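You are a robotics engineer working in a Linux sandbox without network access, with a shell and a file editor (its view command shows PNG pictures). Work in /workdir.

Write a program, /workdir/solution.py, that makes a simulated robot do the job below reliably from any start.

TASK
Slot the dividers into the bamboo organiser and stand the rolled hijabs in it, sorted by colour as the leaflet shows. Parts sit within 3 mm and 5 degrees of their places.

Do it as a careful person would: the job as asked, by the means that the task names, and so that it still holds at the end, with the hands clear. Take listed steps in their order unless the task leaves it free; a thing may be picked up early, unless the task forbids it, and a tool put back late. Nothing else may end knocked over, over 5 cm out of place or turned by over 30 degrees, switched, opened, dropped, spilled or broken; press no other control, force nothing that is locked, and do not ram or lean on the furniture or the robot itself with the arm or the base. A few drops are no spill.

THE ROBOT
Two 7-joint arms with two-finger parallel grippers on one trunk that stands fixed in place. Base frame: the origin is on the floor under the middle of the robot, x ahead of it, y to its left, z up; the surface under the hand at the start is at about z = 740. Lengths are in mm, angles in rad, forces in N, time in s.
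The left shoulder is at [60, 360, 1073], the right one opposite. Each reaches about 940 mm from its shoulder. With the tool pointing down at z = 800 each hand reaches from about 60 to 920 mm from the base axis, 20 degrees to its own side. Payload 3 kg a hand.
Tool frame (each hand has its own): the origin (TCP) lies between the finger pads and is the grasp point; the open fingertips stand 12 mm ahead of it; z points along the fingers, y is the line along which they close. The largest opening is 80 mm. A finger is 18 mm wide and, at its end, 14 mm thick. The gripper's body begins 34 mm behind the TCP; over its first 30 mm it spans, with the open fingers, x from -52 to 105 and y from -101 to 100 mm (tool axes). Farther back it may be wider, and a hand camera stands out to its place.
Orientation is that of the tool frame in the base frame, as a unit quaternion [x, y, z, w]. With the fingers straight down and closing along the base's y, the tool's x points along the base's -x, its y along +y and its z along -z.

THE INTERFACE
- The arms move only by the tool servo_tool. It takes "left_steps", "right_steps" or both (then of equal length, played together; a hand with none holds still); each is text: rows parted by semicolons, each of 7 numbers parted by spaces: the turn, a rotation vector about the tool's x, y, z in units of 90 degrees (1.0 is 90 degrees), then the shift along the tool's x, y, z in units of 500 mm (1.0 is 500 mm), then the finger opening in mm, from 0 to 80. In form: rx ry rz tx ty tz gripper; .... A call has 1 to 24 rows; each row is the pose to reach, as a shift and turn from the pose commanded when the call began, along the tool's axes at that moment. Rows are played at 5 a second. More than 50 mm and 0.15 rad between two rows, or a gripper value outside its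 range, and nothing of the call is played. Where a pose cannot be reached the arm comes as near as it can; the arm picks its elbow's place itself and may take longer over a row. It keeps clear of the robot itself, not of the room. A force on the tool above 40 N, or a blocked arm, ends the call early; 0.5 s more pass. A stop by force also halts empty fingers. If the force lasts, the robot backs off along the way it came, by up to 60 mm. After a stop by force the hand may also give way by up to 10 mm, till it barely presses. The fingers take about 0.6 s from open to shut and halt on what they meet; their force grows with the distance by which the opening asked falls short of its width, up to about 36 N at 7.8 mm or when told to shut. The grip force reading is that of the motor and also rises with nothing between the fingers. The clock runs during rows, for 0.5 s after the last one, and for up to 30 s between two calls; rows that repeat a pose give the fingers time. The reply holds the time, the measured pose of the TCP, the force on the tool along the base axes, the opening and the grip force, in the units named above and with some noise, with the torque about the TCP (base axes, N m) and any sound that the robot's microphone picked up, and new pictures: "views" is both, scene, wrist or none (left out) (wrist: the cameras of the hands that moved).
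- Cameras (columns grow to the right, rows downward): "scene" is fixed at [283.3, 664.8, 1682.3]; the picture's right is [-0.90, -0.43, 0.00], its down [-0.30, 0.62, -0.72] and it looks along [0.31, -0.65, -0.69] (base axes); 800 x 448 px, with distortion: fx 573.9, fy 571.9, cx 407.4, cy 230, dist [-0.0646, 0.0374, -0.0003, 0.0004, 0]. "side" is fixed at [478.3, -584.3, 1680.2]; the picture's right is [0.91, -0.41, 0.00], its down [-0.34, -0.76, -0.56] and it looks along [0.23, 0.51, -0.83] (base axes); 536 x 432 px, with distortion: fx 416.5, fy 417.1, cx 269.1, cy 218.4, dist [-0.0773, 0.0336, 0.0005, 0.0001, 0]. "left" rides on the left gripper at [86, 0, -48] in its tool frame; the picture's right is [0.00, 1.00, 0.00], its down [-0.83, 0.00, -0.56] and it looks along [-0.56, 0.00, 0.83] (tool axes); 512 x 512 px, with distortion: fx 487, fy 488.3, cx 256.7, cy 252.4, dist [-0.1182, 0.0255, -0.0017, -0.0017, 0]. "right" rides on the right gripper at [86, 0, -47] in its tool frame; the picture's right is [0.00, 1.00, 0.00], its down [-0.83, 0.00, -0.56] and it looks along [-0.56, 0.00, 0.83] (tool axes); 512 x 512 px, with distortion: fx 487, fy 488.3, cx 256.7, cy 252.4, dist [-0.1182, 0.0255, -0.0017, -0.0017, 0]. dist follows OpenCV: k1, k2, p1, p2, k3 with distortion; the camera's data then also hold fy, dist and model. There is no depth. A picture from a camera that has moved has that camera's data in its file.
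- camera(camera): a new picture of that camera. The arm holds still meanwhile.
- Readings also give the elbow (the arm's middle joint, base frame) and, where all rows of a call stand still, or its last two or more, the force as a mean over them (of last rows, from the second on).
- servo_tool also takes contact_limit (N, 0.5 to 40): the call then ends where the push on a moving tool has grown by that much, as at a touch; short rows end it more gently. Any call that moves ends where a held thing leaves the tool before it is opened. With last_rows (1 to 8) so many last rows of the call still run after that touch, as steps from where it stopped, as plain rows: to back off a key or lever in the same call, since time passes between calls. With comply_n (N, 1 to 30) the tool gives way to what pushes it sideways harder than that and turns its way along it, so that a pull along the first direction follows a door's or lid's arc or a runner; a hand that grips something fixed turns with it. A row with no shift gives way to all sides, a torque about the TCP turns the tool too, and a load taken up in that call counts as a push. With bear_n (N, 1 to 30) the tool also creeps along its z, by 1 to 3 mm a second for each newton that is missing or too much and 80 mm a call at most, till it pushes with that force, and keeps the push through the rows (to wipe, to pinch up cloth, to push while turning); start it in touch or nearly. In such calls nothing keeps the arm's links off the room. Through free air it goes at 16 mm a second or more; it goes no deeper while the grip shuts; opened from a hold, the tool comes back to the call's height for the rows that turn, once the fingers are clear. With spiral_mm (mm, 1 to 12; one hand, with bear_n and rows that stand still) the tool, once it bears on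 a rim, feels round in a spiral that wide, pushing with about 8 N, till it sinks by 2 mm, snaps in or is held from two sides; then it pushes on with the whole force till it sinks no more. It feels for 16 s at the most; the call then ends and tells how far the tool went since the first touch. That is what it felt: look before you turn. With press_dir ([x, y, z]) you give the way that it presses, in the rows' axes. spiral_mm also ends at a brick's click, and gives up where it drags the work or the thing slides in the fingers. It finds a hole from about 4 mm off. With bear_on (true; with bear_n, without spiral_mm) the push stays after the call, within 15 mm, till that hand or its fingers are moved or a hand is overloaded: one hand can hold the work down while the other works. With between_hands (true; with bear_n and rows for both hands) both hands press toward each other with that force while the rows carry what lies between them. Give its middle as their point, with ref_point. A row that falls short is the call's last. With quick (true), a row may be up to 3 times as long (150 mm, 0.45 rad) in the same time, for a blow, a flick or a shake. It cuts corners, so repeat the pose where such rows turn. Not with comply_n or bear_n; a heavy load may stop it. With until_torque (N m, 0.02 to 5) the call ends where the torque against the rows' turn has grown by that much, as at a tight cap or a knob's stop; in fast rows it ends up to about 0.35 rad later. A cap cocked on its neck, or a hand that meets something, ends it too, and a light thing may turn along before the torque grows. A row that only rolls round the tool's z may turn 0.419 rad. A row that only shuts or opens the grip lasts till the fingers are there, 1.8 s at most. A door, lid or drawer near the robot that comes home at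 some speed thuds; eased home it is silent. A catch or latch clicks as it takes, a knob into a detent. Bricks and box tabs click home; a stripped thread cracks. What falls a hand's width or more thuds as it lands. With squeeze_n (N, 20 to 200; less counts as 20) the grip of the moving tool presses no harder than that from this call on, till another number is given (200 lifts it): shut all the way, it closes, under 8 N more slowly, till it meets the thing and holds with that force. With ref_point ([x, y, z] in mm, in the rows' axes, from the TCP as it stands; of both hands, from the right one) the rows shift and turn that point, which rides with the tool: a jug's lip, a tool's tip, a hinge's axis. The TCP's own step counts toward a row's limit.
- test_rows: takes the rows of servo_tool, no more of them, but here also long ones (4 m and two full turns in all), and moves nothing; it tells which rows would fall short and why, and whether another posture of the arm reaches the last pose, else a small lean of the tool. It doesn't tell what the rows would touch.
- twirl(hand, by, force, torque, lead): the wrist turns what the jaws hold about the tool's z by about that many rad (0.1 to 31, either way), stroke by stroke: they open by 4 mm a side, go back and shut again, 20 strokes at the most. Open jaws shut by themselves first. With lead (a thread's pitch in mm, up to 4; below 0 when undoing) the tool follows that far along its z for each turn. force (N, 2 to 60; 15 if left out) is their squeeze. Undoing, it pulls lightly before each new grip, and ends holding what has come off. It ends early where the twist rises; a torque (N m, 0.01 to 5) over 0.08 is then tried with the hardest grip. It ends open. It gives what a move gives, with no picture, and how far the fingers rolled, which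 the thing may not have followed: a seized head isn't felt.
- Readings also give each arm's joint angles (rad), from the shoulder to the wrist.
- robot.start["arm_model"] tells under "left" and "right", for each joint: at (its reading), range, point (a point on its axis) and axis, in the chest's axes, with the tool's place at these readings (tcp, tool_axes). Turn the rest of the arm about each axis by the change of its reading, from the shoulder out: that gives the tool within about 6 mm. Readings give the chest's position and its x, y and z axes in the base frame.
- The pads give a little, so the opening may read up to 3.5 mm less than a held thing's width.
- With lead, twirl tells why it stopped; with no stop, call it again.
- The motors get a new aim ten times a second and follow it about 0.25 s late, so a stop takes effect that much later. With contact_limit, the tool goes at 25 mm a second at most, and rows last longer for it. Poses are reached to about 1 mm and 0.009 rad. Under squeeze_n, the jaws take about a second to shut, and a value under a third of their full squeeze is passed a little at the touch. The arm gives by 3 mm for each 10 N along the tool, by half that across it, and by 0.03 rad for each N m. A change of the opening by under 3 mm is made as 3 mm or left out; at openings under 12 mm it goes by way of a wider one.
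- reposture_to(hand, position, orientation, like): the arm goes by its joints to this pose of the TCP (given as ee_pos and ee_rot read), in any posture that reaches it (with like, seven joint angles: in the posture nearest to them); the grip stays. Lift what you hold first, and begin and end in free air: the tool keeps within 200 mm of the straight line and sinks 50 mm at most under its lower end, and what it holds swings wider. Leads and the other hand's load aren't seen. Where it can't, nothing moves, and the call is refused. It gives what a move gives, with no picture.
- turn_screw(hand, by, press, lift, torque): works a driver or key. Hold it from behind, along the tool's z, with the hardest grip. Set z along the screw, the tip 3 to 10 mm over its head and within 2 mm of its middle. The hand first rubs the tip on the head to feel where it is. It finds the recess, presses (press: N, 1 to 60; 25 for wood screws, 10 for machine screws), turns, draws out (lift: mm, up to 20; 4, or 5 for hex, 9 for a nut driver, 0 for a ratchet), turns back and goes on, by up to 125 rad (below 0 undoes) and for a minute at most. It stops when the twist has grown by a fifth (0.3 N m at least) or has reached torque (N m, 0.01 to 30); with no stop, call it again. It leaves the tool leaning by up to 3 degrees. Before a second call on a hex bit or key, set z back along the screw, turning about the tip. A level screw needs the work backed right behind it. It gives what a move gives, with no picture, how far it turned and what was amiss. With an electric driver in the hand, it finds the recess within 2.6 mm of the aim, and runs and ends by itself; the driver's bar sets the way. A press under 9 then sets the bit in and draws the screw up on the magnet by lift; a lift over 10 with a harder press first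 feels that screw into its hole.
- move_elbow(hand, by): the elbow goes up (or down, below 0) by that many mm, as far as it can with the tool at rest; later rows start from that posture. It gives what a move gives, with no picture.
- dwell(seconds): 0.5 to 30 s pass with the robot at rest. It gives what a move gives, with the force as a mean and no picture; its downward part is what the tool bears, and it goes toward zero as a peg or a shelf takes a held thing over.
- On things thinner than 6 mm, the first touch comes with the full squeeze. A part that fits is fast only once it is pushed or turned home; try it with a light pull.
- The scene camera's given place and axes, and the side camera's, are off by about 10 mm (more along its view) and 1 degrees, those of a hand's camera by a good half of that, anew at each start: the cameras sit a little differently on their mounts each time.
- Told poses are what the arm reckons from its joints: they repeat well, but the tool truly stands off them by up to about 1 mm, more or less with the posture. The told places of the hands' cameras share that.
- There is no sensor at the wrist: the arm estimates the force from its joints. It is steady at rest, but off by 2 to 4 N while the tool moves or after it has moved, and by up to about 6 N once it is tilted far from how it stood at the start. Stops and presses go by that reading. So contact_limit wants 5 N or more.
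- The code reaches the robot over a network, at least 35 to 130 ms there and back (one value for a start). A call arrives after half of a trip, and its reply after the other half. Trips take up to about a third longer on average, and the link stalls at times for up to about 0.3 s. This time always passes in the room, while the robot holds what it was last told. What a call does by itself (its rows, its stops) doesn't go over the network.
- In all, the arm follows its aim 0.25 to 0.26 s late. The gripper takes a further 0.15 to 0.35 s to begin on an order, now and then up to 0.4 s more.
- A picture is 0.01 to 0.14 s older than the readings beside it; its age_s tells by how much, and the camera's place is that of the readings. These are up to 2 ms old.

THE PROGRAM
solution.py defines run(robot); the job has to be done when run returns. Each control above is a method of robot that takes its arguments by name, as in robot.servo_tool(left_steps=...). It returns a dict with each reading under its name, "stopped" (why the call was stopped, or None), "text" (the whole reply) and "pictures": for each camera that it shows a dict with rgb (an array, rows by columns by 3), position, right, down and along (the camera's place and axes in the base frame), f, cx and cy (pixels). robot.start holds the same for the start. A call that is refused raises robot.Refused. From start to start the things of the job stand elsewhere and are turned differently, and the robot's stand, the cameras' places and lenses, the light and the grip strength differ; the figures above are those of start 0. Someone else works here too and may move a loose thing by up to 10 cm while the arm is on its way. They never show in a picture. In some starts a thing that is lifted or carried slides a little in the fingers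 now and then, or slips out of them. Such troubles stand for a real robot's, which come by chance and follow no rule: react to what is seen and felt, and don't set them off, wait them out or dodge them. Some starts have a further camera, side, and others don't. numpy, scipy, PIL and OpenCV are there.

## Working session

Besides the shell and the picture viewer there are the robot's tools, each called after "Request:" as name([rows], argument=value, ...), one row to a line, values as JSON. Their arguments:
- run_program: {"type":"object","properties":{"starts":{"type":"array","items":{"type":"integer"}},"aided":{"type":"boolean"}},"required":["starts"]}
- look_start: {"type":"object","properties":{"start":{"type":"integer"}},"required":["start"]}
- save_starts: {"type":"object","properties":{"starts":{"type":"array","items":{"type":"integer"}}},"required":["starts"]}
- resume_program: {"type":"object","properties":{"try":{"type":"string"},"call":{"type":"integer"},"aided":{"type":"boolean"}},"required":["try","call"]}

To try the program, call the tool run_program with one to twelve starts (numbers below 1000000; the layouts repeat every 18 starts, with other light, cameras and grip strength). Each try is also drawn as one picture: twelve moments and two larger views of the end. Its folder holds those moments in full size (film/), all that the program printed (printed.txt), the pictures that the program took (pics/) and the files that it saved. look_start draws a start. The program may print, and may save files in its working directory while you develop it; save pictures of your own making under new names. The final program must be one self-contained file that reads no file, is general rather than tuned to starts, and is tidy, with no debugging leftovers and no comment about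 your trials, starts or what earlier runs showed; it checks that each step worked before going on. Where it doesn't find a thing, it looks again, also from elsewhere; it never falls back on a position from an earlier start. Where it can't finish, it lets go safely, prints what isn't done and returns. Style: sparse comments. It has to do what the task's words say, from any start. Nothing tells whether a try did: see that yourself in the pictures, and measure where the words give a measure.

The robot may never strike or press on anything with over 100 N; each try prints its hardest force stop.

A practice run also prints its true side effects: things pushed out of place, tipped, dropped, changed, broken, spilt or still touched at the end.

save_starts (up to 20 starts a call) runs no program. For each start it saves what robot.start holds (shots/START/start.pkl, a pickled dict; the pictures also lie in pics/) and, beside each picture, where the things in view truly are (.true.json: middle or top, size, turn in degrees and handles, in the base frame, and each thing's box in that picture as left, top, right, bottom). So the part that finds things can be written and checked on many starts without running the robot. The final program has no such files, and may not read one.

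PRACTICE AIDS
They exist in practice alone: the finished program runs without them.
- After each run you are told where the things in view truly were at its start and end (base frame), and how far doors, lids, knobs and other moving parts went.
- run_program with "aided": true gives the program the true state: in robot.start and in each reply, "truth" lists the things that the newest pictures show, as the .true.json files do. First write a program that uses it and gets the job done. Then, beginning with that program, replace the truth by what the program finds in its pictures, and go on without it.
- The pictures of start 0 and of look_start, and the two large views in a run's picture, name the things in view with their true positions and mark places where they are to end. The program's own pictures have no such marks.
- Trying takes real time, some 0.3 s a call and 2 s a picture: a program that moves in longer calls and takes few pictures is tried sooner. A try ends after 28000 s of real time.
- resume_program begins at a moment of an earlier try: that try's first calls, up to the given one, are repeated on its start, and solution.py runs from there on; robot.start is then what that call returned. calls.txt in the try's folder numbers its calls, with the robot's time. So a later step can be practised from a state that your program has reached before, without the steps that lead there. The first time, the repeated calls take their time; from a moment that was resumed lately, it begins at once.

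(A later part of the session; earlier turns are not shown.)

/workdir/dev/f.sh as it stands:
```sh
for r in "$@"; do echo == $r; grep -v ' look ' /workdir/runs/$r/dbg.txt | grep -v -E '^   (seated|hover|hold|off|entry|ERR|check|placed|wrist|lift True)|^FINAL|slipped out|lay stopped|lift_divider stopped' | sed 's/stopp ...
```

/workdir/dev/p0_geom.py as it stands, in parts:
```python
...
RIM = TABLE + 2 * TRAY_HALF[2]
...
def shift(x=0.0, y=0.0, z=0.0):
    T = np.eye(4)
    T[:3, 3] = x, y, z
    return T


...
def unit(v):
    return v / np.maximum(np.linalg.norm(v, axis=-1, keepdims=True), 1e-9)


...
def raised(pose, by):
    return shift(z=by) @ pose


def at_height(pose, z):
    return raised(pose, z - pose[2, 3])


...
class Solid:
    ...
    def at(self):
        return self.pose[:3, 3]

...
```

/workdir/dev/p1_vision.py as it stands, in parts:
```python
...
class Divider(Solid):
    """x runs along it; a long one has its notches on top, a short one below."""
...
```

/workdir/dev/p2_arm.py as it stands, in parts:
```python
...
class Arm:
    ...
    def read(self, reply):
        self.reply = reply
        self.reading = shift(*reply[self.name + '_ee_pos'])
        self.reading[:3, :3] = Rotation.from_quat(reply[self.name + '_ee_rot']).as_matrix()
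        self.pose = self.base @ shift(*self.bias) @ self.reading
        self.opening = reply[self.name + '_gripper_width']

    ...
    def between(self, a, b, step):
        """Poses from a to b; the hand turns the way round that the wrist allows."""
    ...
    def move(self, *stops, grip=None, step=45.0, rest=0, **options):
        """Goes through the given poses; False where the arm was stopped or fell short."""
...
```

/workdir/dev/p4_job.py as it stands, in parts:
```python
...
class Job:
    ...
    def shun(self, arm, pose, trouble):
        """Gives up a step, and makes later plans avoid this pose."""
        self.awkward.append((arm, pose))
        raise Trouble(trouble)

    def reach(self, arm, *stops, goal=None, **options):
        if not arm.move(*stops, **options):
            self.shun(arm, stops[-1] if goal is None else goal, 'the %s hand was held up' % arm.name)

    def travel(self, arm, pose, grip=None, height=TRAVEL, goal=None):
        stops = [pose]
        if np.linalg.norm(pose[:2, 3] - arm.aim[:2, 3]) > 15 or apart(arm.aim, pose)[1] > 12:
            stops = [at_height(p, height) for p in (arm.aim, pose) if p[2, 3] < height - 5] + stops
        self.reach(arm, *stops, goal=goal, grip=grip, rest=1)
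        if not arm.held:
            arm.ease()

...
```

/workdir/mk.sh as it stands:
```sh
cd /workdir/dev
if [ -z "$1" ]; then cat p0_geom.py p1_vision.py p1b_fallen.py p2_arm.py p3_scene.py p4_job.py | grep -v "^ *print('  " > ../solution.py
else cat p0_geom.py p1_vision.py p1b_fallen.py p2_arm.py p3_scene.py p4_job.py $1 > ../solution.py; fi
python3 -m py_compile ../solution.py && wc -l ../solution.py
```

```bash
cd /workdir; sh dev/f.sh 032_start207 | head -24
```

```text
== 032_start207
   spare []
   found [ 778.1 -111.8  758.4] 123
   lift False [ 778.1 -111.8  758.4] 123 right 23.9 None [-0.   0.8  0.5] -32.03841211152617
   edges 3.6 [ 2.2  0.8 14.2]
  NOTE _xslot (False,) the grip missed it 
   found [ 779.7 -111.   768.9] 180
  !! call 75 right reach stopped: None [ 696.1  -59.1 1059.8] [-0.2, -1.2, 0.7] 79.9 ['right hand out of reach, approached as far 
  NOTE _xslot (False,) the right hand was held up 
   found [ 779.7 -111.2  768.9] 180
  !! call 91 right reach stopped: None [ 696.6  -58.2 1060. ] [0.1, -0.4, 0.7] 79.9 ['right hand out of reach, approached as far a
  NOTE _xslot (False,) the right hand was held up 
   found [ 779.7 -111.2  768.7] 180
  !! call 109 right reach stopped: None [ 699.6  -61.4 1060.9] [1.0, 0.0, 0.2] 79.9 ['right hand out of reach, approached as far a
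  NOTE _xslot (False,) the right hand was held up 
   found [ 779.7 -111.   768.9] 180
  !! call 127 right reach stopped: None [ 696.4  -59.  1060. ] [1.9, -1.3, 1.9] 79.9 ['right hand out of reach, approached as far 
  NOTE _xslot (False,) the right hand was held up 
   found [ 779.6 -111.   768.8] 180
   lift False [ 779.6 -111.   768.8] 180 right 32.4 0 [0. 0. 1.] 16.0
  NOTE _xslot (False,) it had to be laid flat first 
   found [331.7 -19.5 742.4] 90
   lift False [331.7 -19.5 742.4] 90 left 11.1 None [ 0. -1. -0.] -64.0
   edges 56.8 [-0.2  1.5  6. ]
```

```bash
cd /workdir; grep -B3 -m1 "call 75 right" runs/032_start207/dbg.txt | cut -c1-600; grep -A1 -m1 "call 91 right" runs/032_start207/dbg.txt | cut -c1-600;  grep -B2 "lift False . 779" runs/032_start207/dbg.txt | cut -c1-200; grep -h "out of reach" runs/02[3-7]*/dbg.txt | wc -l
```

```text
  #29 look right call 74 view [ 0.1  0.8  0.4  1.  -0.5  1.3 -2.1]
   seated 0.17 442 [0.  2.4 5.8 0.  1.5 0.2]
   found [ 779.7 -111.   768.9] 180
  !! call 75 right reach stopped: None [ 696.1  -59.1 1059.8] [-0.2, -1.2, 0.7] 79.9 ['right hand out of reach, approached as far as the arm can: row 16 (row 16: the arm is stretched; short by 8.0 mm and 0.122 rad)', "right joints allow a turn about the tool's z of: [2.443, -3.316]"] [0.443, 1.033, 0.148, 0.447, -0.244, 2.009, -0.326]
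  !! call 91 right reach stopped: None [ 696.6  -58.2 1060. ] [0.1, -0.4, 0.7] 79.9 ['right hand out of reach, approached as far as the arm can: row 16 (row 16: the arm is stretched; short by 8.0 mm and 0.122 rad)', "right joints allow a turn about the tool's z of: [2.443, -3.316]"] [0.428, 1.031, 0.201, 0.452, -0.284, 2.004, -0.314]
  NOTE _xslot (False,) the right hand was held up 
   found [ 779.6 -111.   768.8] 180
  #54 look right call 145 view [ 0.5  0.8 -0.   1.   0.3  1.7  0.8]
   lift False [ 779.6 -111.   768.8] 180 right 32.4 0 [0. 0. 1.] 16.0
0
```

```bash
cd /workdir; python3 - <<'E'
p='dev/p4_job.py'; s=open(p).read()
def rep(a,b):
    global s
    assert s.count(a)==1,a
    s=s.replace(a,b)
rep('''        self.reach(arm, *stops, goal=goal, grip=grip, rest=1)
        if not arm.held:
''','''        if not arm.move(*stops, grip=grip, rest=1):
            if arm.reply['stopped'] or arm.pose[2, 3] < height - 5:
                self.shun(arm, pose if goal is None else goal, 'the %s hand was held up' % arm.name)
            # The way led out of reach, so the hand goes round nearer to the shoulder.
            inward = shift(*70 * unit((arm.shoulder - arm.aim[:3, 3])[:2]))
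            above = at_height(pose, max(height, pose[2, 3]))
            self.reach(arm, inward @ arm.aim, inward @ above, above, pose, goal=goal, rest=1)
        if not arm.held:
''')
open(p,'w').write(s)
E
cat > dev/exE.py <<'E'
_insert = Job.insert; _SEEN = set(); _R = []
def _xinsert(self, arm, groove):
    if not _R: _R.append(np.random.default_rng(int(abs(self.scene.tray.at[0]) * 1000)))
    n = len(self.scene.tray.dividers); d = arm.held
    if n not in _SEEN and d.racked:
        _SEEN.add(n); r = _R[0]
        start = raised(arm.aim, RIM + 51 - Divider(arm.aim @ arm.in_hand, d.is_long).lowest)
        toward = shift(*unit((self.scene.tray.at - start[:3, 3])[:2]) * 45) @ start
        poses = arm.between(arm.aim, start, 45) + [toward]
        k = int(r.choice([0, 1, 1, 2, 2]))
        held, arm.held = arm.held, None
        arm.move(*poses[:k + 1], step=50) if k < 2 else arm.move(*poses[:-1], shift(*unit((self.scene.tray.at - start[:3, 3])[:2]) * r.uniform(3, 30)) @ start, step=50)
        print('   FORCED', n, k, arm.pose[:3, 3])
        arm.move(grip=r.uniform(7, 14)); arm.held = held; arm.move(grip=0)
    return _insert(self, arm, groove)
Job.insert = _xinsert
Job.stand = Job.check_rolls = lambda *a: None
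E
sh mk.sh "dbg.py exE.py"
```

```text
2099 ../solution.py
```

Request:
run_program(starts=[0,1,3,5,6,8], aided=true)

```text
start 0: the program ran to its end; ended at 1306 s after 651 calls; force stops 0; side effects: none; picture: runs/033_start0/film.png
truly, at the start (base frame, mm): bamboo organiser middle [634.0, -79.0, 772.0], turned -91.0 degrees; long divider middle [820.0, 53.0, 775.0], turned -92.0 degrees; long divider middle [855.0, 52.0, 775.0], turned -92.0 degrees; short divider middle [792.0, -210.0, 775.0], turned -90.0 degrees; short divider middle [827.0, -210.0, 775.0], turned -90.0 degrees; short divider middle [862.0, -210.0, 775.0], turned -90.0 degrees; rolled hijab middle [657.0, -260.0, 786.0], turned 19.0 degrees; rolled hijab middle [458.0, 57.0, 786.0], turned 10.0 degrees; rolled hijab middle [675.0, -368.0, 786.0], turned -126.0 degrees; rolled hijab middle [627.0, 207.0, 786.0], turned 104.0 degrees; rolled hijab middle [754.0, 117.0, 786.0], turned 41.0 degrees; rolled hijab middle [586.0, -396.0, 786.0], turned 102.0 degrees; rolled hijab middle [731.0, 254.0, 786.0], turned -111.0 degrees; rolled hijab middle [863.0, -383.0, 786.0], turned -164.0 degrees; rolled hijab middle [434.0, -269.0, 786.0], turned -30.0 degrees; rolled hijab middle [730.0, -256.0, 786.0], turned 89.0 degrees
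truly, at the end (base frame, mm): bamboo organiser middle [634.0, -79.0, 772.0], turned -91.0 degrees; long divider middle [603.0, -78.0, 774.0], turned -91.0 degrees; long divider middle [667.0, -79.0, 774.0], turned -91.0 degrees; short divider middle [637.0, -15.0, 774.0], turned 179.0 degrees; short divider middle [636.0, -79.0, 774.0], turned 179.0 degrees; short divider middle [850.0, -264.0, 759.0], turned -83.0 degrees; rolled hijab middle [657.0, -260.0, 786.0], turned 19.0 degrees; rolled hijab middle [458.0, 57.0, 786.0], turned 10.0 degrees; rolled hijab middle [675.0, -368.0, 786.0], turned -126.0 degrees; rolled hijab middle [627.0, 207.0, 786.0], turned 104.0 degrees; rolled hijab middle [450.0, -59.0, 786.0], turned -18.0 degrees; rolled hijab middle [586.0, -396.0, 786.0], turned 102.0 degrees; rolled hijab middle [731.0, 254.0, 786.0], turned -111.0 degrees; rolled hijab middle [863.0, -383.0, 786.0], turned -164.0 degrees; rolled hijab middle [434.0, -269.0, 786.0], turned -30.0 degrees; rolled hijab middle [469.0, 227.0, 786.0], turned 32.0 degrees
  NOTE slot (False,) it wasn't found 
  NOTE slot (False,) it wasn't found 
Not done: slotting divider 5, standing the green hijab, standing the teal hijab, standing the blue hijab, standing the purple hijab, standing the yellow hijab, standing the orange hijab, standing the red hijab, standing the pink hijab, standing the white hijab, standing the tan hijab, standing the brown hijab, standing theEND 1300.7 1305.6

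start 1: the program ran to its end; ended at 641 s after 276 calls; force stops 0; side effects: none; picture: runs/033_start1/film.png
truly, at the start (base frame, mm): bamboo organiser middle [595.0, -25.0, 772.0], turned -92.0 degrees; long divider middle [773.0, 88.0, 775.0], turned -92.0 degrees; long divider middle [808.0, 87.0, 775.0], turned -92.0 degrees; short divider middle [742.0, -160.0, 775.0], turned -90.0 degrees; short divider middle [777.0, -160.0, 775.0], turned -90.0 degrees; short divider middle [812.0, -160.0, 775.0], turned -90.0 degrees; rolled hijab middle [592.0, -209.0, 786.0], turned 0.0 degrees; rolled hijab middle [432.0, 81.0, 786.0], turned 95.0 degrees; rolled hijab middle [604.0, -285.0, 786.0], turned -144.0 degrees; rolled hijab middle [571.0, 267.0, 786.0], turned 145.0 degrees; rolled hijab middle [699.0, 242.0, 786.0], turned 113.0 degrees; rolled hijab middle [487.0, -327.0, 786.0], turned 57.0 degrees; rolled hijab middle [724.0, 326.0, 786.0], turned 170.0 degrees; rolled hijab middle [695.0, -306.0, 786.0], turned 103.0 degrees; rolled hijab middle [416.0, -181.0, 786.0], turned -144.0 degrees; rolled hijab middle [432.0, 201.0, 786.0], turned 157.0 degrees
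truly, at the end (base frame, mm): bamboo organiser middle [594.0, -25.0, 772.0], turned -91.0 degrees; long divider middle [729.0, 83.0, 742.0], turned -90.0 degrees; long divider middle [627.0, -25.0, 774.0], turned -91.0 degrees; short divider middle [742.0, -160.0, 775.0], turned -90.0 degrees; short divider middle [777.0, -160.0, 775.0], turned -90.0 degrees; short divider middle [812.0, -160.0, 775.0], turned -90.0 degrees; rolled hijab middle [592.0, -209.0, 786.0], turned 0.0 degrees; rolled hijab middle [432.0, 81.0, 786.0], turned 95.0 degrees; rolled hijab middle [604.0, -285.0, 786.0], turned -144.0 degrees; rolled hijab middle [571.0, 267.0, 786.0], turned 145.0 degrees; rolled hijab middle [699.0, 242.0, 786.0], turned 113.0 degrees; rolled hijab middle [487.0, -327.0, 786.0], turned 57.0 degrees; rolled hijab middle [724.0, 326.0, 786.0], turned 170.0 degrees; rolled hijab middle [695.0, -306.0, 786.0], turned 103.0 degrees; rolled hijab middle [416.0, -181.0, 786.0], turned -144.0 degrees; rolled hijab middle [432.0, 201.0, 786.0], turned 157.0 degrees
  NOTE slot (True,) the grip missed it 
  NOTE slot (True,) the grip missed it 
Not done: slotting divider 2, slotting divider 3, slotting divider 4, slotting divider 5, standing the green hijab, standing the teal hijab, standing the blue hijab, standing the purple hijab, standing the yellow hijab, standing the orange hijab, standing the red hijab, standing the pink hijab, standing the white hijabEND 635.3 640.6

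start 3: the program ran to its end; ended at 646 s after 297 calls; force stops 0; side effects: none; picture: runs/033_start3/film.png
truly, at the start (base frame, mm): bamboo organiser middle [632.0, 27.0, 772.0], turned -87.0 degrees; long divider middle [822.0, 209.0, 775.0], turned -88.0 degrees; long divider middle [857.0, 210.0, 775.0], turned -88.0 degrees; short divider middle [792.0, -110.0, 775.0], turned -90.0 degrees; short divider middle [827.0, -110.0, 775.0], turned -90.0 degrees; short divider middle [862.0, -110.0, 775.0], turned -90.0 degrees; rolled hijab middle [596.0, -154.0, 786.0], turned 0.0 degrees; rolled hijab middle [455.0, 148.0, 786.0], turned 15.0 degrees; rolled hijab middle [602.0, -274.0, 786.0], turned -117.0 degrees; rolled hijab middle [677.0, 312.0, 786.0], turned 171.0 degrees; rolled hijab middle [743.0, 218.0, 786.0], turned 54.0 degrees; rolled hijab middle [383.0, -266.0, 786.0], turned 154.0 degrees; rolled hijab middle [760.0, 347.0, 786.0], turned 48.0 degrees; rolled hijab middle [815.0, -277.0, 786.0], turned -159.0 degrees; rolled hijab middle [431.0, -152.0, 786.0], turned -41.0 degrees; rolled hijab middle [522.0, 325.0, 786.0], turned 130.0 degrees
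truly, at the end (base frame, mm): bamboo organiser middle [632.0, 26.0, 772.0], turned -87.0 degrees; long divider middle [664.0, 27.0, 774.0], turned -87.0 degrees; long divider middle [774.0, 195.0, 742.0], turned -86.0 degrees; short divider middle [792.0, -110.0, 775.0], turned -90.0 degrees; short divider middle [827.0, -110.0, 775.0], turned -90.0 degrees; short divider middle [862.0, -110.0, 775.0], turned -90.0 degrees; rolled hijab middle [596.0, -154.0, 786.0], turned 0.0 degrees; rolled hijab middle [455.0, 148.0, 786.0], turned 15.0 degrees; rolled hijab middle [602.0, -274.0, 786.0], turned -117.0 degrees; rolled hijab middle [677.0, 312.0, 786.0], turned 171.0 degrees; rolled hijab middle [449.0, 22.0, 786.0], turned 50.0 degrees; rolled hijab middle [383.0, -266.0, 786.0], turned 154.0 degrees; rolled hijab middle [759.0, 348.0, 786.0], turned 48.0 degrees; rolled hijab middle [815.0, -277.0, 786.0], turned -159.0 degrees; rolled hijab middle [431.0, -152.0, 786.0], turned -41.0 degrees; rolled hijab middle [522.0, 325.0, 786.0], turned 130.0 degrees
  NOTE slot (True,) the grip missed it 
  NOTE slot (True,) the grip missed it 
Not done: slotting divider 2, slotting divider 3, slotting divider 4, slotting divider 5, standing the green hijab, standing the teal hijab, standing the blue hijab, standing the purple hijab, standing the yellow hijab, standing the orange hijab, standing the red hijab, standing the pink hijab, standing the white hijabEND 645.7 634.3

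start 5: the program ran to its end; ended at 648 s after 307 calls; force stops 0; side effects: none; picture: runs/033_start5/film.png
truly, at the start (base frame, mm): bamboo organiser middle [650.0, 26.0, 772.0], turned -90.0 degrees; long divider middle [809.0, 149.0, 775.0], turned -86.0 degrees; long divider middle [844.0, 151.0, 775.0], turned -86.0 degrees; short divider middle [792.0, -110.0, 775.0], turned -90.0 degrees; short divider middle [827.0, -110.0, 775.0], turned -90.0 degrees; short divider middle [862.0, -110.0, 775.0], turned -90.0 degrees; rolled hijab middle [657.0, -160.0, 786.0], turned 19.0 degrees; rolled hijab middle [459.0, 93.0, 786.0], turned -112.0 degrees; rolled hijab middle [650.0, -238.0, 786.0], turned -156.0 degrees; rolled hijab middle [659.0, 318.0, 786.0], turned 174.0 degrees; rolled hijab middle [740.0, 218.0, 786.0], turned 46.0 degrees; rolled hijab middle [528.0, -299.0, 786.0], turned -6.0 degrees; rolled hijab middle [786.0, 323.0, 786.0], turned -99.0 degrees; rolled hijab middle [802.0, -260.0, 786.0], turned -147.0 degrees; rolled hijab middle [485.0, -83.0, 786.0], turned 46.0 degrees; rolled hijab middle [413.0, 172.0, 786.0], turned -97.0 degrees
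truly, at the end (base frame, mm): bamboo organiser middle [638.0, 21.0, 772.0], turned -86.0 degrees; long divider middle [671.0, 24.0, 774.0], turned -86.0 degrees; long divider middle [763.0, 130.0, 742.0], turned -85.0 degrees; short divider middle [792.0, -110.0, 775.0], turned -90.0 degrees; short divider middle [827.0, -110.0, 775.0], turned -90.0 degrees; short divider middle [862.0, -110.0, 775.0], turned -90.0 degrees; rolled hijab middle [657.0, -160.0, 786.0], turned 19.0 degrees; rolled hijab middle [459.0, 93.0, 786.0], turned -112.0 degrees; rolled hijab middle [650.0, -238.0, 786.0], turned -156.0 degrees; rolled hijab middle [659.0, 318.0, 786.0], turned 174.0 degrees; rolled hijab middle [452.0, 2.0, 786.0], turned 46.0 degrees; rolled hijab middle [528.0, -299.0, 786.0], turned -6.0 degrees; rolled hijab middle [786.0, 323.0, 786.0], turned -99.0 degrees; rolled hijab middle [802.0, -260.0, 786.0], turned -147.0 degrees; rolled hijab middle [485.0, -83.0, 786.0], turned 46.0 degrees; rolled hijab middle [413.0, 172.0, 786.0], turned -97.0 degrees
  NOTE slot (True,) the grip missed it 
  NOTE slot (True,) the grip missed it 
Not done: slotting divider 2, slotting divider 3, slotting divider 4, slotting divider 5, standing the green hijab, standing the teal hijab, standing the blue hijab, standing the purple hijab, standing the yellow hijab, standing the orange hijab, standing the red hijab, standing the pink hijab, standing the white hijabEND 647.7 636.3

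start 6: the program ran to its end; ended at 549 s after 285 calls; force stops 0; side effects: none; picture: runs/033_start6/film.png
truly, at the start (base frame, mm): bamboo organiser middle [586.0, -20.0, 772.0], turned -90.0 degrees; long divider middle [780.0, 81.0, 775.0], turned -89.0 degrees; long divider middle [815.0, 82.0, 775.0], turned -89.0 degrees; short divider middle [748.0, -163.0, 775.0], turned -90.0 degrees; short divider middle [783.0, -163.0, 775.0], turned -90.0 degrees; short divider middle [818.0, -163.0, 775.0], turned -90.0 degrees; rolled hijab middle [579.0, -205.0, 786.0], turned -122.0 degrees; rolled hijab middle [405.0, 95.0, 786.0], turned -63.0 degrees; rolled hijab middle [612.0, -337.0, 786.0], turned -132.0 degrees; rolled hijab middle [503.0, 191.0, 786.0], turned -7.0 degrees; rolled hijab middle [701.0, 189.0, 786.0], turned 38.0 degrees; rolled hijab middle [484.0, -262.0, 786.0], turned -5.0 degrees; rolled hijab middle [651.0, 289.0, 786.0], turned -122.0 degrees; rolled hijab middle [719.0, -319.0, 786.0], turned -134.0 degrees; rolled hijab middle [387.0, -200.0, 786.0], turned -117.0 degrees; rolled hijab middle [393.0, 215.0, 786.0], turned 80.0 degrees
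truly, at the end (base frame, mm): bamboo organiser middle [586.0, -20.0, 772.0], turned -90.0 degrees; long divider middle [556.0, -21.0, 774.0], turned -90.0 degrees; long divider middle [619.0, -20.0, 774.0], turned -90.0 degrees; short divider middle [755.0, -155.0, 760.0], turned -88.0 degrees; short divider middle [588.0, 44.0, 774.0], turned -180.0 degrees; short divider middle [823.0, -162.0, 775.0], turned -89.0 degrees; rolled hijab middle [579.0, -205.0, 786.0], turned -122.0 degrees; rolled hijab middle [405.0, 95.0, 786.0], turned -63.0 degrees; rolled hijab middle [612.0, -337.0, 786.0], turned -132.0 degrees; rolled hijab middle [503.0, 191.0, 786.0], turned -7.0 degrees; rolled hijab middle [701.0, 189.0, 786.0], turned 38.0 degrees; rolled hijab middle [484.0, -262.0, 786.0], turned -5.0 degrees; rolled hijab middle [651.0, 289.0, 786.0], turned -122.0 degrees; rolled hijab middle [719.0, -319.0, 786.0], turned -134.0 degrees; rolled hijab middle [387.0, -200.0, 786.0], turned -117.0 degrees; rolled hijab middle [393.0, 215.0, 786.0], turned 80.0 degrees
  NOTE slot (False,) it can't be handed over 
  NOTE slot (False,) it can't be handed over 
Not done: slotting divider 4, slotting divider 5, standing the green hijab, standing the teal hijab, standing the blue hijab, standing the purple hijab, standing the yellow hijab, standing the orange hijab, standing the red hijab, standing the pink hijab, standing the white hijab, standing the tan hijab, stEND 527.1 548.7

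start 8: the program ran to its end; ended at 676 s after 314 calls; force stops 0; side effects: none; picture: runs/033_start8/film.png
truly, at the start (base frame, mm): bamboo organiser middle [555.0, 27.0, 772.0], turned 179.0 degrees; long divider middle [819.0, 157.0, 775.0], turned -97.0 degrees; long divider middle [854.0, 153.0, 775.0], turned -97.0 degrees; short divider middle [792.0, -110.0, 775.0], turned -90.0 degrees; short divider middle [827.0, -110.0, 775.0], turned -90.0 degrees; short divider middle [862.0, -110.0, 775.0], turned -90.0 degrees; rolled hijab middle [661.0, -161.0, 786.0], turned 8.0 degrees; rolled hijab middle [585.0, 203.0, 786.0], turned -89.0 degrees; rolled hijab middle [611.0, -261.0, 786.0], turned -127.0 degrees; rolled hijab middle [570.0, 329.0, 786.0], turned -6.0 degrees; rolled hijab middle [745.0, 190.0, 786.0], turned 50.0 degrees; rolled hijab middle [478.0, -261.0, 786.0], turned -58.0 degrees; rolled hijab middle [748.0, 355.0, 786.0], turned 76.0 degrees; rolled hijab middle [816.0, -273.0, 786.0], turned -48.0 degrees; rolled hijab middle [585.0, -166.0, 786.0], turned -83.0 degrees; rolled hijab middle [471.0, 215.0, 786.0], turned -172.0 degrees
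truly, at the end (base frame, mm): bamboo organiser middle [555.0, 27.0, 772.0], turned 179.0 degrees; long divider middle [836.0, 155.0, 779.0], turned -97.0 degrees; long divider middle [855.0, 152.0, 775.0], turned -97.0 degrees; short divider middle [792.0, -110.0, 775.0], turned -90.0 degrees; short divider middle [827.0, -110.0, 775.0], turned -90.0 degrees; short divider middle [862.0, -110.0, 775.0], turned -90.0 degrees; rolled hijab middle [661.0, -161.0, 786.0], turned 8.0 degrees; rolled hijab middle [585.0, 203.0, 786.0], turned -89.0 degrees; rolled hijab middle [611.0, -261.0, 786.0], turned -127.0 degrees; rolled hijab middle [570.0, 329.0, 786.0], turned -6.0 degrees; rolled hijab middle [745.0, 190.0, 786.0], turned 50.0 degrees; rolled hijab middle [478.0, -261.0, 786.0], turned -58.0 degrees; rolled hijab middle [748.0, 355.0, 786.0], turned 76.0 degrees; rolled hijab middle [816.0, -273.0, 786.0], turned -48.0 degrees; rolled hijab middle [585.0, -166.0, 786.0], turned -83.0 degrees; rolled hijab middle [471.0, 215.0, 786.0], turned -172.0 degrees
  NOTE slot (True,) it wasn't found 
  NOTE slot (True,) it wasn't found 
Not done: slotting divider 1, slotting divider 2, slotting divider 3, slotting divider 4, slotting divider 5, standing the green hijab, standing the teal hijab, standing the blue hijab, standing the purple hijab, standing the yellow hijab, standing the orange hijab, standing the red hijab, standing the pink hijab, standing tEND 675.7 671.0
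```

```bash
cd /workdir; sh dev/f.sh $(ls runs | grep ^033) | cut -c1-100 | head -120
```

```text
== 033_start0
   FORCED 0 2 [805.9  49.  912.8]
   found [784.2  51.6 766.7] 23
   lift False [784.2  51.6 766.7] 23 left 13.0 12 [ 0.1 -0.  -1. ] 16.0
  !! call 81 left reach stopped: touch [765.   68.9 805.3] [-1.5, 0.6, 2.7] 17.6  [0.122, 1.007, 0.4
  NOTE slot (True,) the left hand was held up 
   found [786.   52.8 766.9] 25
   lift False [786.   52.8 766.9] 25 left 6.7 3 [ 0.  0. -1.] 16.0
  NOTE slot (True,) it has been moved 
   found [774.3  54.  742.3] 90
   found [774.6  54.  742. ] 90
   lift False [774.6  54.  742. ] 90 left 11.8 None [ 0. -1. -0.] -64.0
   edges 0.0 [ 0.8 -1.1 23.7]
  NOTE slot (True,) the grip missed it 
   found [774.3  54.  742.2] 90
   lift False [774.3  54.  742.2] 90 left 12.9 None [ 0. -1. -0.] -80.0
   edges 0.0 [-0.9  1.  23.3]
  NOTE slot (True,) the grip missed it 
   found [774.3  54.  742.2] 90
   lift False [774.3  54.  742.2] 90 left 13.2 None [ 0.  1. -0.] 96.0
   edges 57.0 [ 0.5 -0.4  6.4]
   FORCED 2 1 [ 792.5 -209.8  911.7]
   found [ 791.7 -211.5  775.1] 0
   lift False [ 791.7 -211.5  775.1] 0 right 4.8 0 [ 0.  0. -1.] 0.0
   FORCED 3 1 [ 827.2 -210.5  911.7]
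   found [ 827.5 -210.8  775.1] 0
   lift False [ 827.5 -210.8  775.1] 0 right 4.9 0 [ 0.  0. -1.] 0.0
   FORCED 4 1 [ 850.1 -211.3  911.3]
   found [ 824.  -208.1  760.1] 89
   lift False [ 824.  -208.1  760.1] 89 right 11.4 None [ 0. -1. -0.] 64.0
   edges 56.8 [ 0.1 -0.4  7.8]
   found [ 850.  -264.8  759.2] 89
  NOTE slot (False,) it wasn't found 
   found [ 850.2 -264.9  759. ] 89
  NOTE slot (False,) it wasn't found 
   found [ 850.  -264.9  759.2] 89
  NOTE slot (False,) it wasn't found 
   found [ 850.1 -264.8  759.2] 89
  NOTE slot (False,) it wasn't found 
   found [ 850.2 -264.7  759.1] 89
  NOTE slot (False,) it wasn't found 
   found [ 850.2 -264.8  759.1] 89
  NOTE slot (False,) it wasn't found 
Not done: slotting divider 5, standing the green hijab, standing the teal hijab, standing the blue h
== 033_start1
   FORCED 0 2 [756.8  93.9 912. ]
   found [730.7  82.5 751. ] 108
   found [728.6  82.6 742.3] 90
   lift False [728.6  82.6 742.3] 90 left 11.9 None [ 0. -1. -0.] -64.0
   edges 0.0 [ 0.4 -0.4 23.3]
  NOTE slot (True,) the grip missed it 
   found [728.6  82.6 742.3] 90
   lift False [728.6  82.6 742.3] 90 left 14.8 None [ 0.  1. -0.] 64.0
   edges 0.0 [-1.7  0.3 23.5]
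  NOTE slot (True,) the grip missed it 
   found [728.6  82.5 742.2] 90
   lift False [728.6  82.5 742.2] 90 left 15.0 None [-0.3  1.  -0. ] 48.0
   edges 0.0 [ 0.1  3.5 13.5]
  NOTE slot (True,) the grip missed it 
   found [728.6  82.6 742.1] 90
   lift False [728.6  82.6 742.1] 90 left 18.0 None [ 0. -1. -0.] -64.0
   edges 0.0 [-0.1  0.3 22.9]
  NOTE slot (True,) the grip missed it 
   found [728.7  82.6 742.3] 90
   lift False [728.7  82.6 742.3] 90 left 18.0 None [ 0.3 -1.  -0. ] -48.0
   edges 0.0 [ 0.6  4.1 13.3]
  NOTE slot (True,) the grip missed it 
   found [728.7  82.5 742. ] 90
   lift False [728.7  82.5 742. ] 90 left 21.0 None [ 0.  1. -0.] 64.0
   edges 0.0 [-0.4 -1.2 22.7]
  NOTE slot (True,) the grip missed it 
   found [728.5  82.6 742.2] 90
   lift False [728.5  82.6 742.2] 90 left 21.0 None [-0.3  1.  -0. ] 48.0
   edges 0.0 [ 0.2  2.4 12.3]
  NOTE slot (True,) the grip missed it 
   found [728.2  82.7 742.1] 90
   lift False [728.2  82.7 742.1] 90 left 23.9 None [ 0.  1. -0.] 64.0
   edges 0.0 [-1.3 -0.3 23.6]
  NOTE slot (True,) the grip missed it 
Not done: slotting divider 2, slotting divider 3, slotting divider 4, slotting divider 5, standing t
== 033_start3
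   FORCED 0 2 [808.3 209.1 912.4]
   found [791.6 187.5 755.2] 73
   lift False [791.6 187.5 755.2] 73 left 12.0 None [ 0.  1. -0.] -64.0
   edges 57.4 [-1.5  0.2  3.6]
   FORCED 1 1 [848.5 224.2 912.3]
   found [774.7 194.1 742.4] 91
   lift False [774.7 194.1 742.4] 91 left 11.9 None [ 0. -1. -0.] -64.0
   edges 0.0 [ 0.7 -0.1  9.3]
  NOTE slot (True,) the grip missed it 
   found [774.6 194.1 742.3] 91
   lift False [774.6 194.1 742.3] 91 left 13.6 None [ 0.  1. -0.] 32.0
   edges 0.0 [ 0.4 -0.9 10. ]
  NOTE slot (True,) the grip missed it 
   found [774.5 193.9 742.4] 91
   lift False [774.5 193.9 742.4] 91 left 14.9 None [ 0.  1. -0.] 64.0
   edges 0.0 [-0.1 -1.2 10.2]
  NOTE slot (True,) the grip missed it 
   found [774.6 193.7 742.5] 91
   lift False [774.6 193.7 742.5] 91 left 15.2 None [ 0.3 -1.  -0. ] -48.0
   edges 0.0 [-1.3  3.1 11.9]
  NOTE slot (True,) the grip missed it 
   found [774.6 193.9 742.4] 91
   lift False [774.6 193.9 742.4] 91 left 15.2 None [-0.3 -1.  -0. ] -80.0
   edges 0.0 [ 1.5 -6.8 21.6]
  NOTE slot (True,) the grip missed it 
   found [774.6 193.9 742.6] 90
   lift False [774.6 193.9 742.6] 90 left 15.3 None [ 0.3  1.  -0. ] 32.0
   edges 0.0 [ 0.8 -2.8 11.1]
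  NOTE slot (True,) the grip missed it 
   found [774.5 193.9 742.6] 90
   lift False [774.5 193.9 742.6] 90 left 15.6 None [ 0. -1. -0.] 0.0
   edges 0.0 [0.6 0.9 9.9]
  NOTE slot (True,) the grip missed it 
Not done: slotting divider 2, slotting divider 3, slotting divider 4, slotting divider 5, standing t
== 033_start5
   FORCED 0 1 [805.5 164.6 912.5]
   found [806.8 147.2 775.4] 0
   lift False [806.8 147.2 775.4] 0 left 4.1 0 [ 0.  0. -1.] -16.0
   FORCED 1 1 [833.3 164.5 911.8]
```

```bash
cd /workdir; ls; ls dev; wc -l dev/p*.py solution.py; cat mk.sh
```

```text
__pycache__
dev
dev_bak1
dev_bak2
dev_bak3
lay.py
mk.sh
pics
runs
shots
solution.py
start0
bench.pkl
bench.py
cal.pkl
cal0.pkl
cam0.py
clean_v1.py
col.pkl
d.sh
dbg.py
drop.py
e.sh
e1.py
e2.py
e3.py
e4.py
errs.py
exD.py
exE.py
exR.py
exS.py
f.sh
kin.py
leaf.py
lib0.py
mkset.py
mont.py
off.py
p0_geom.py
p1_vision.py
p1b_fallen.py
p2_arm.py
p3_scene.py
p4_job.py
r1.py
st.py
t1.py
t10.py
t11.py
t12.py
t13.py
t14.py
t15.py
t16.py
t17.py
t2.py
t20.py
t21.py
t22.py
t23.py
t24.py
t25.py
t26.py
t27.py
t28.py
t29.py
t3.py
t30.py
t31.py
t32.py
t33.py
t4.py
t5.py
t6.py
t7.py
t8.py
t9.py
t_geo.py
t_tray.py
tops.pkl
v.py
v1_job.py.txt
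   251 dev/p0_geom.py
   394 dev/p1_vision.py
   229 dev/p1b_fallen.py
   223 dev/p2_arm.py
   129 dev/p3_scene.py
   773 dev/p4_job.py
  2099 solution.py
  4098 total
cd /workdir/dev
if [ -z "$1" ]; then cat p0_geom.py p1_vision.py p1b_fallen.py p2_arm.py p3_scene.py p4_job.py | grep -v "^ *print('  " > ../solution.py
else cat p0_geom.py p1_vision.py p1b_fallen.py p2_arm.py p3_scene.py p4_job.py $1 > ../solution.py; fi
python3 -m py_compile ../solution.py && wc -l ../solution.py
```

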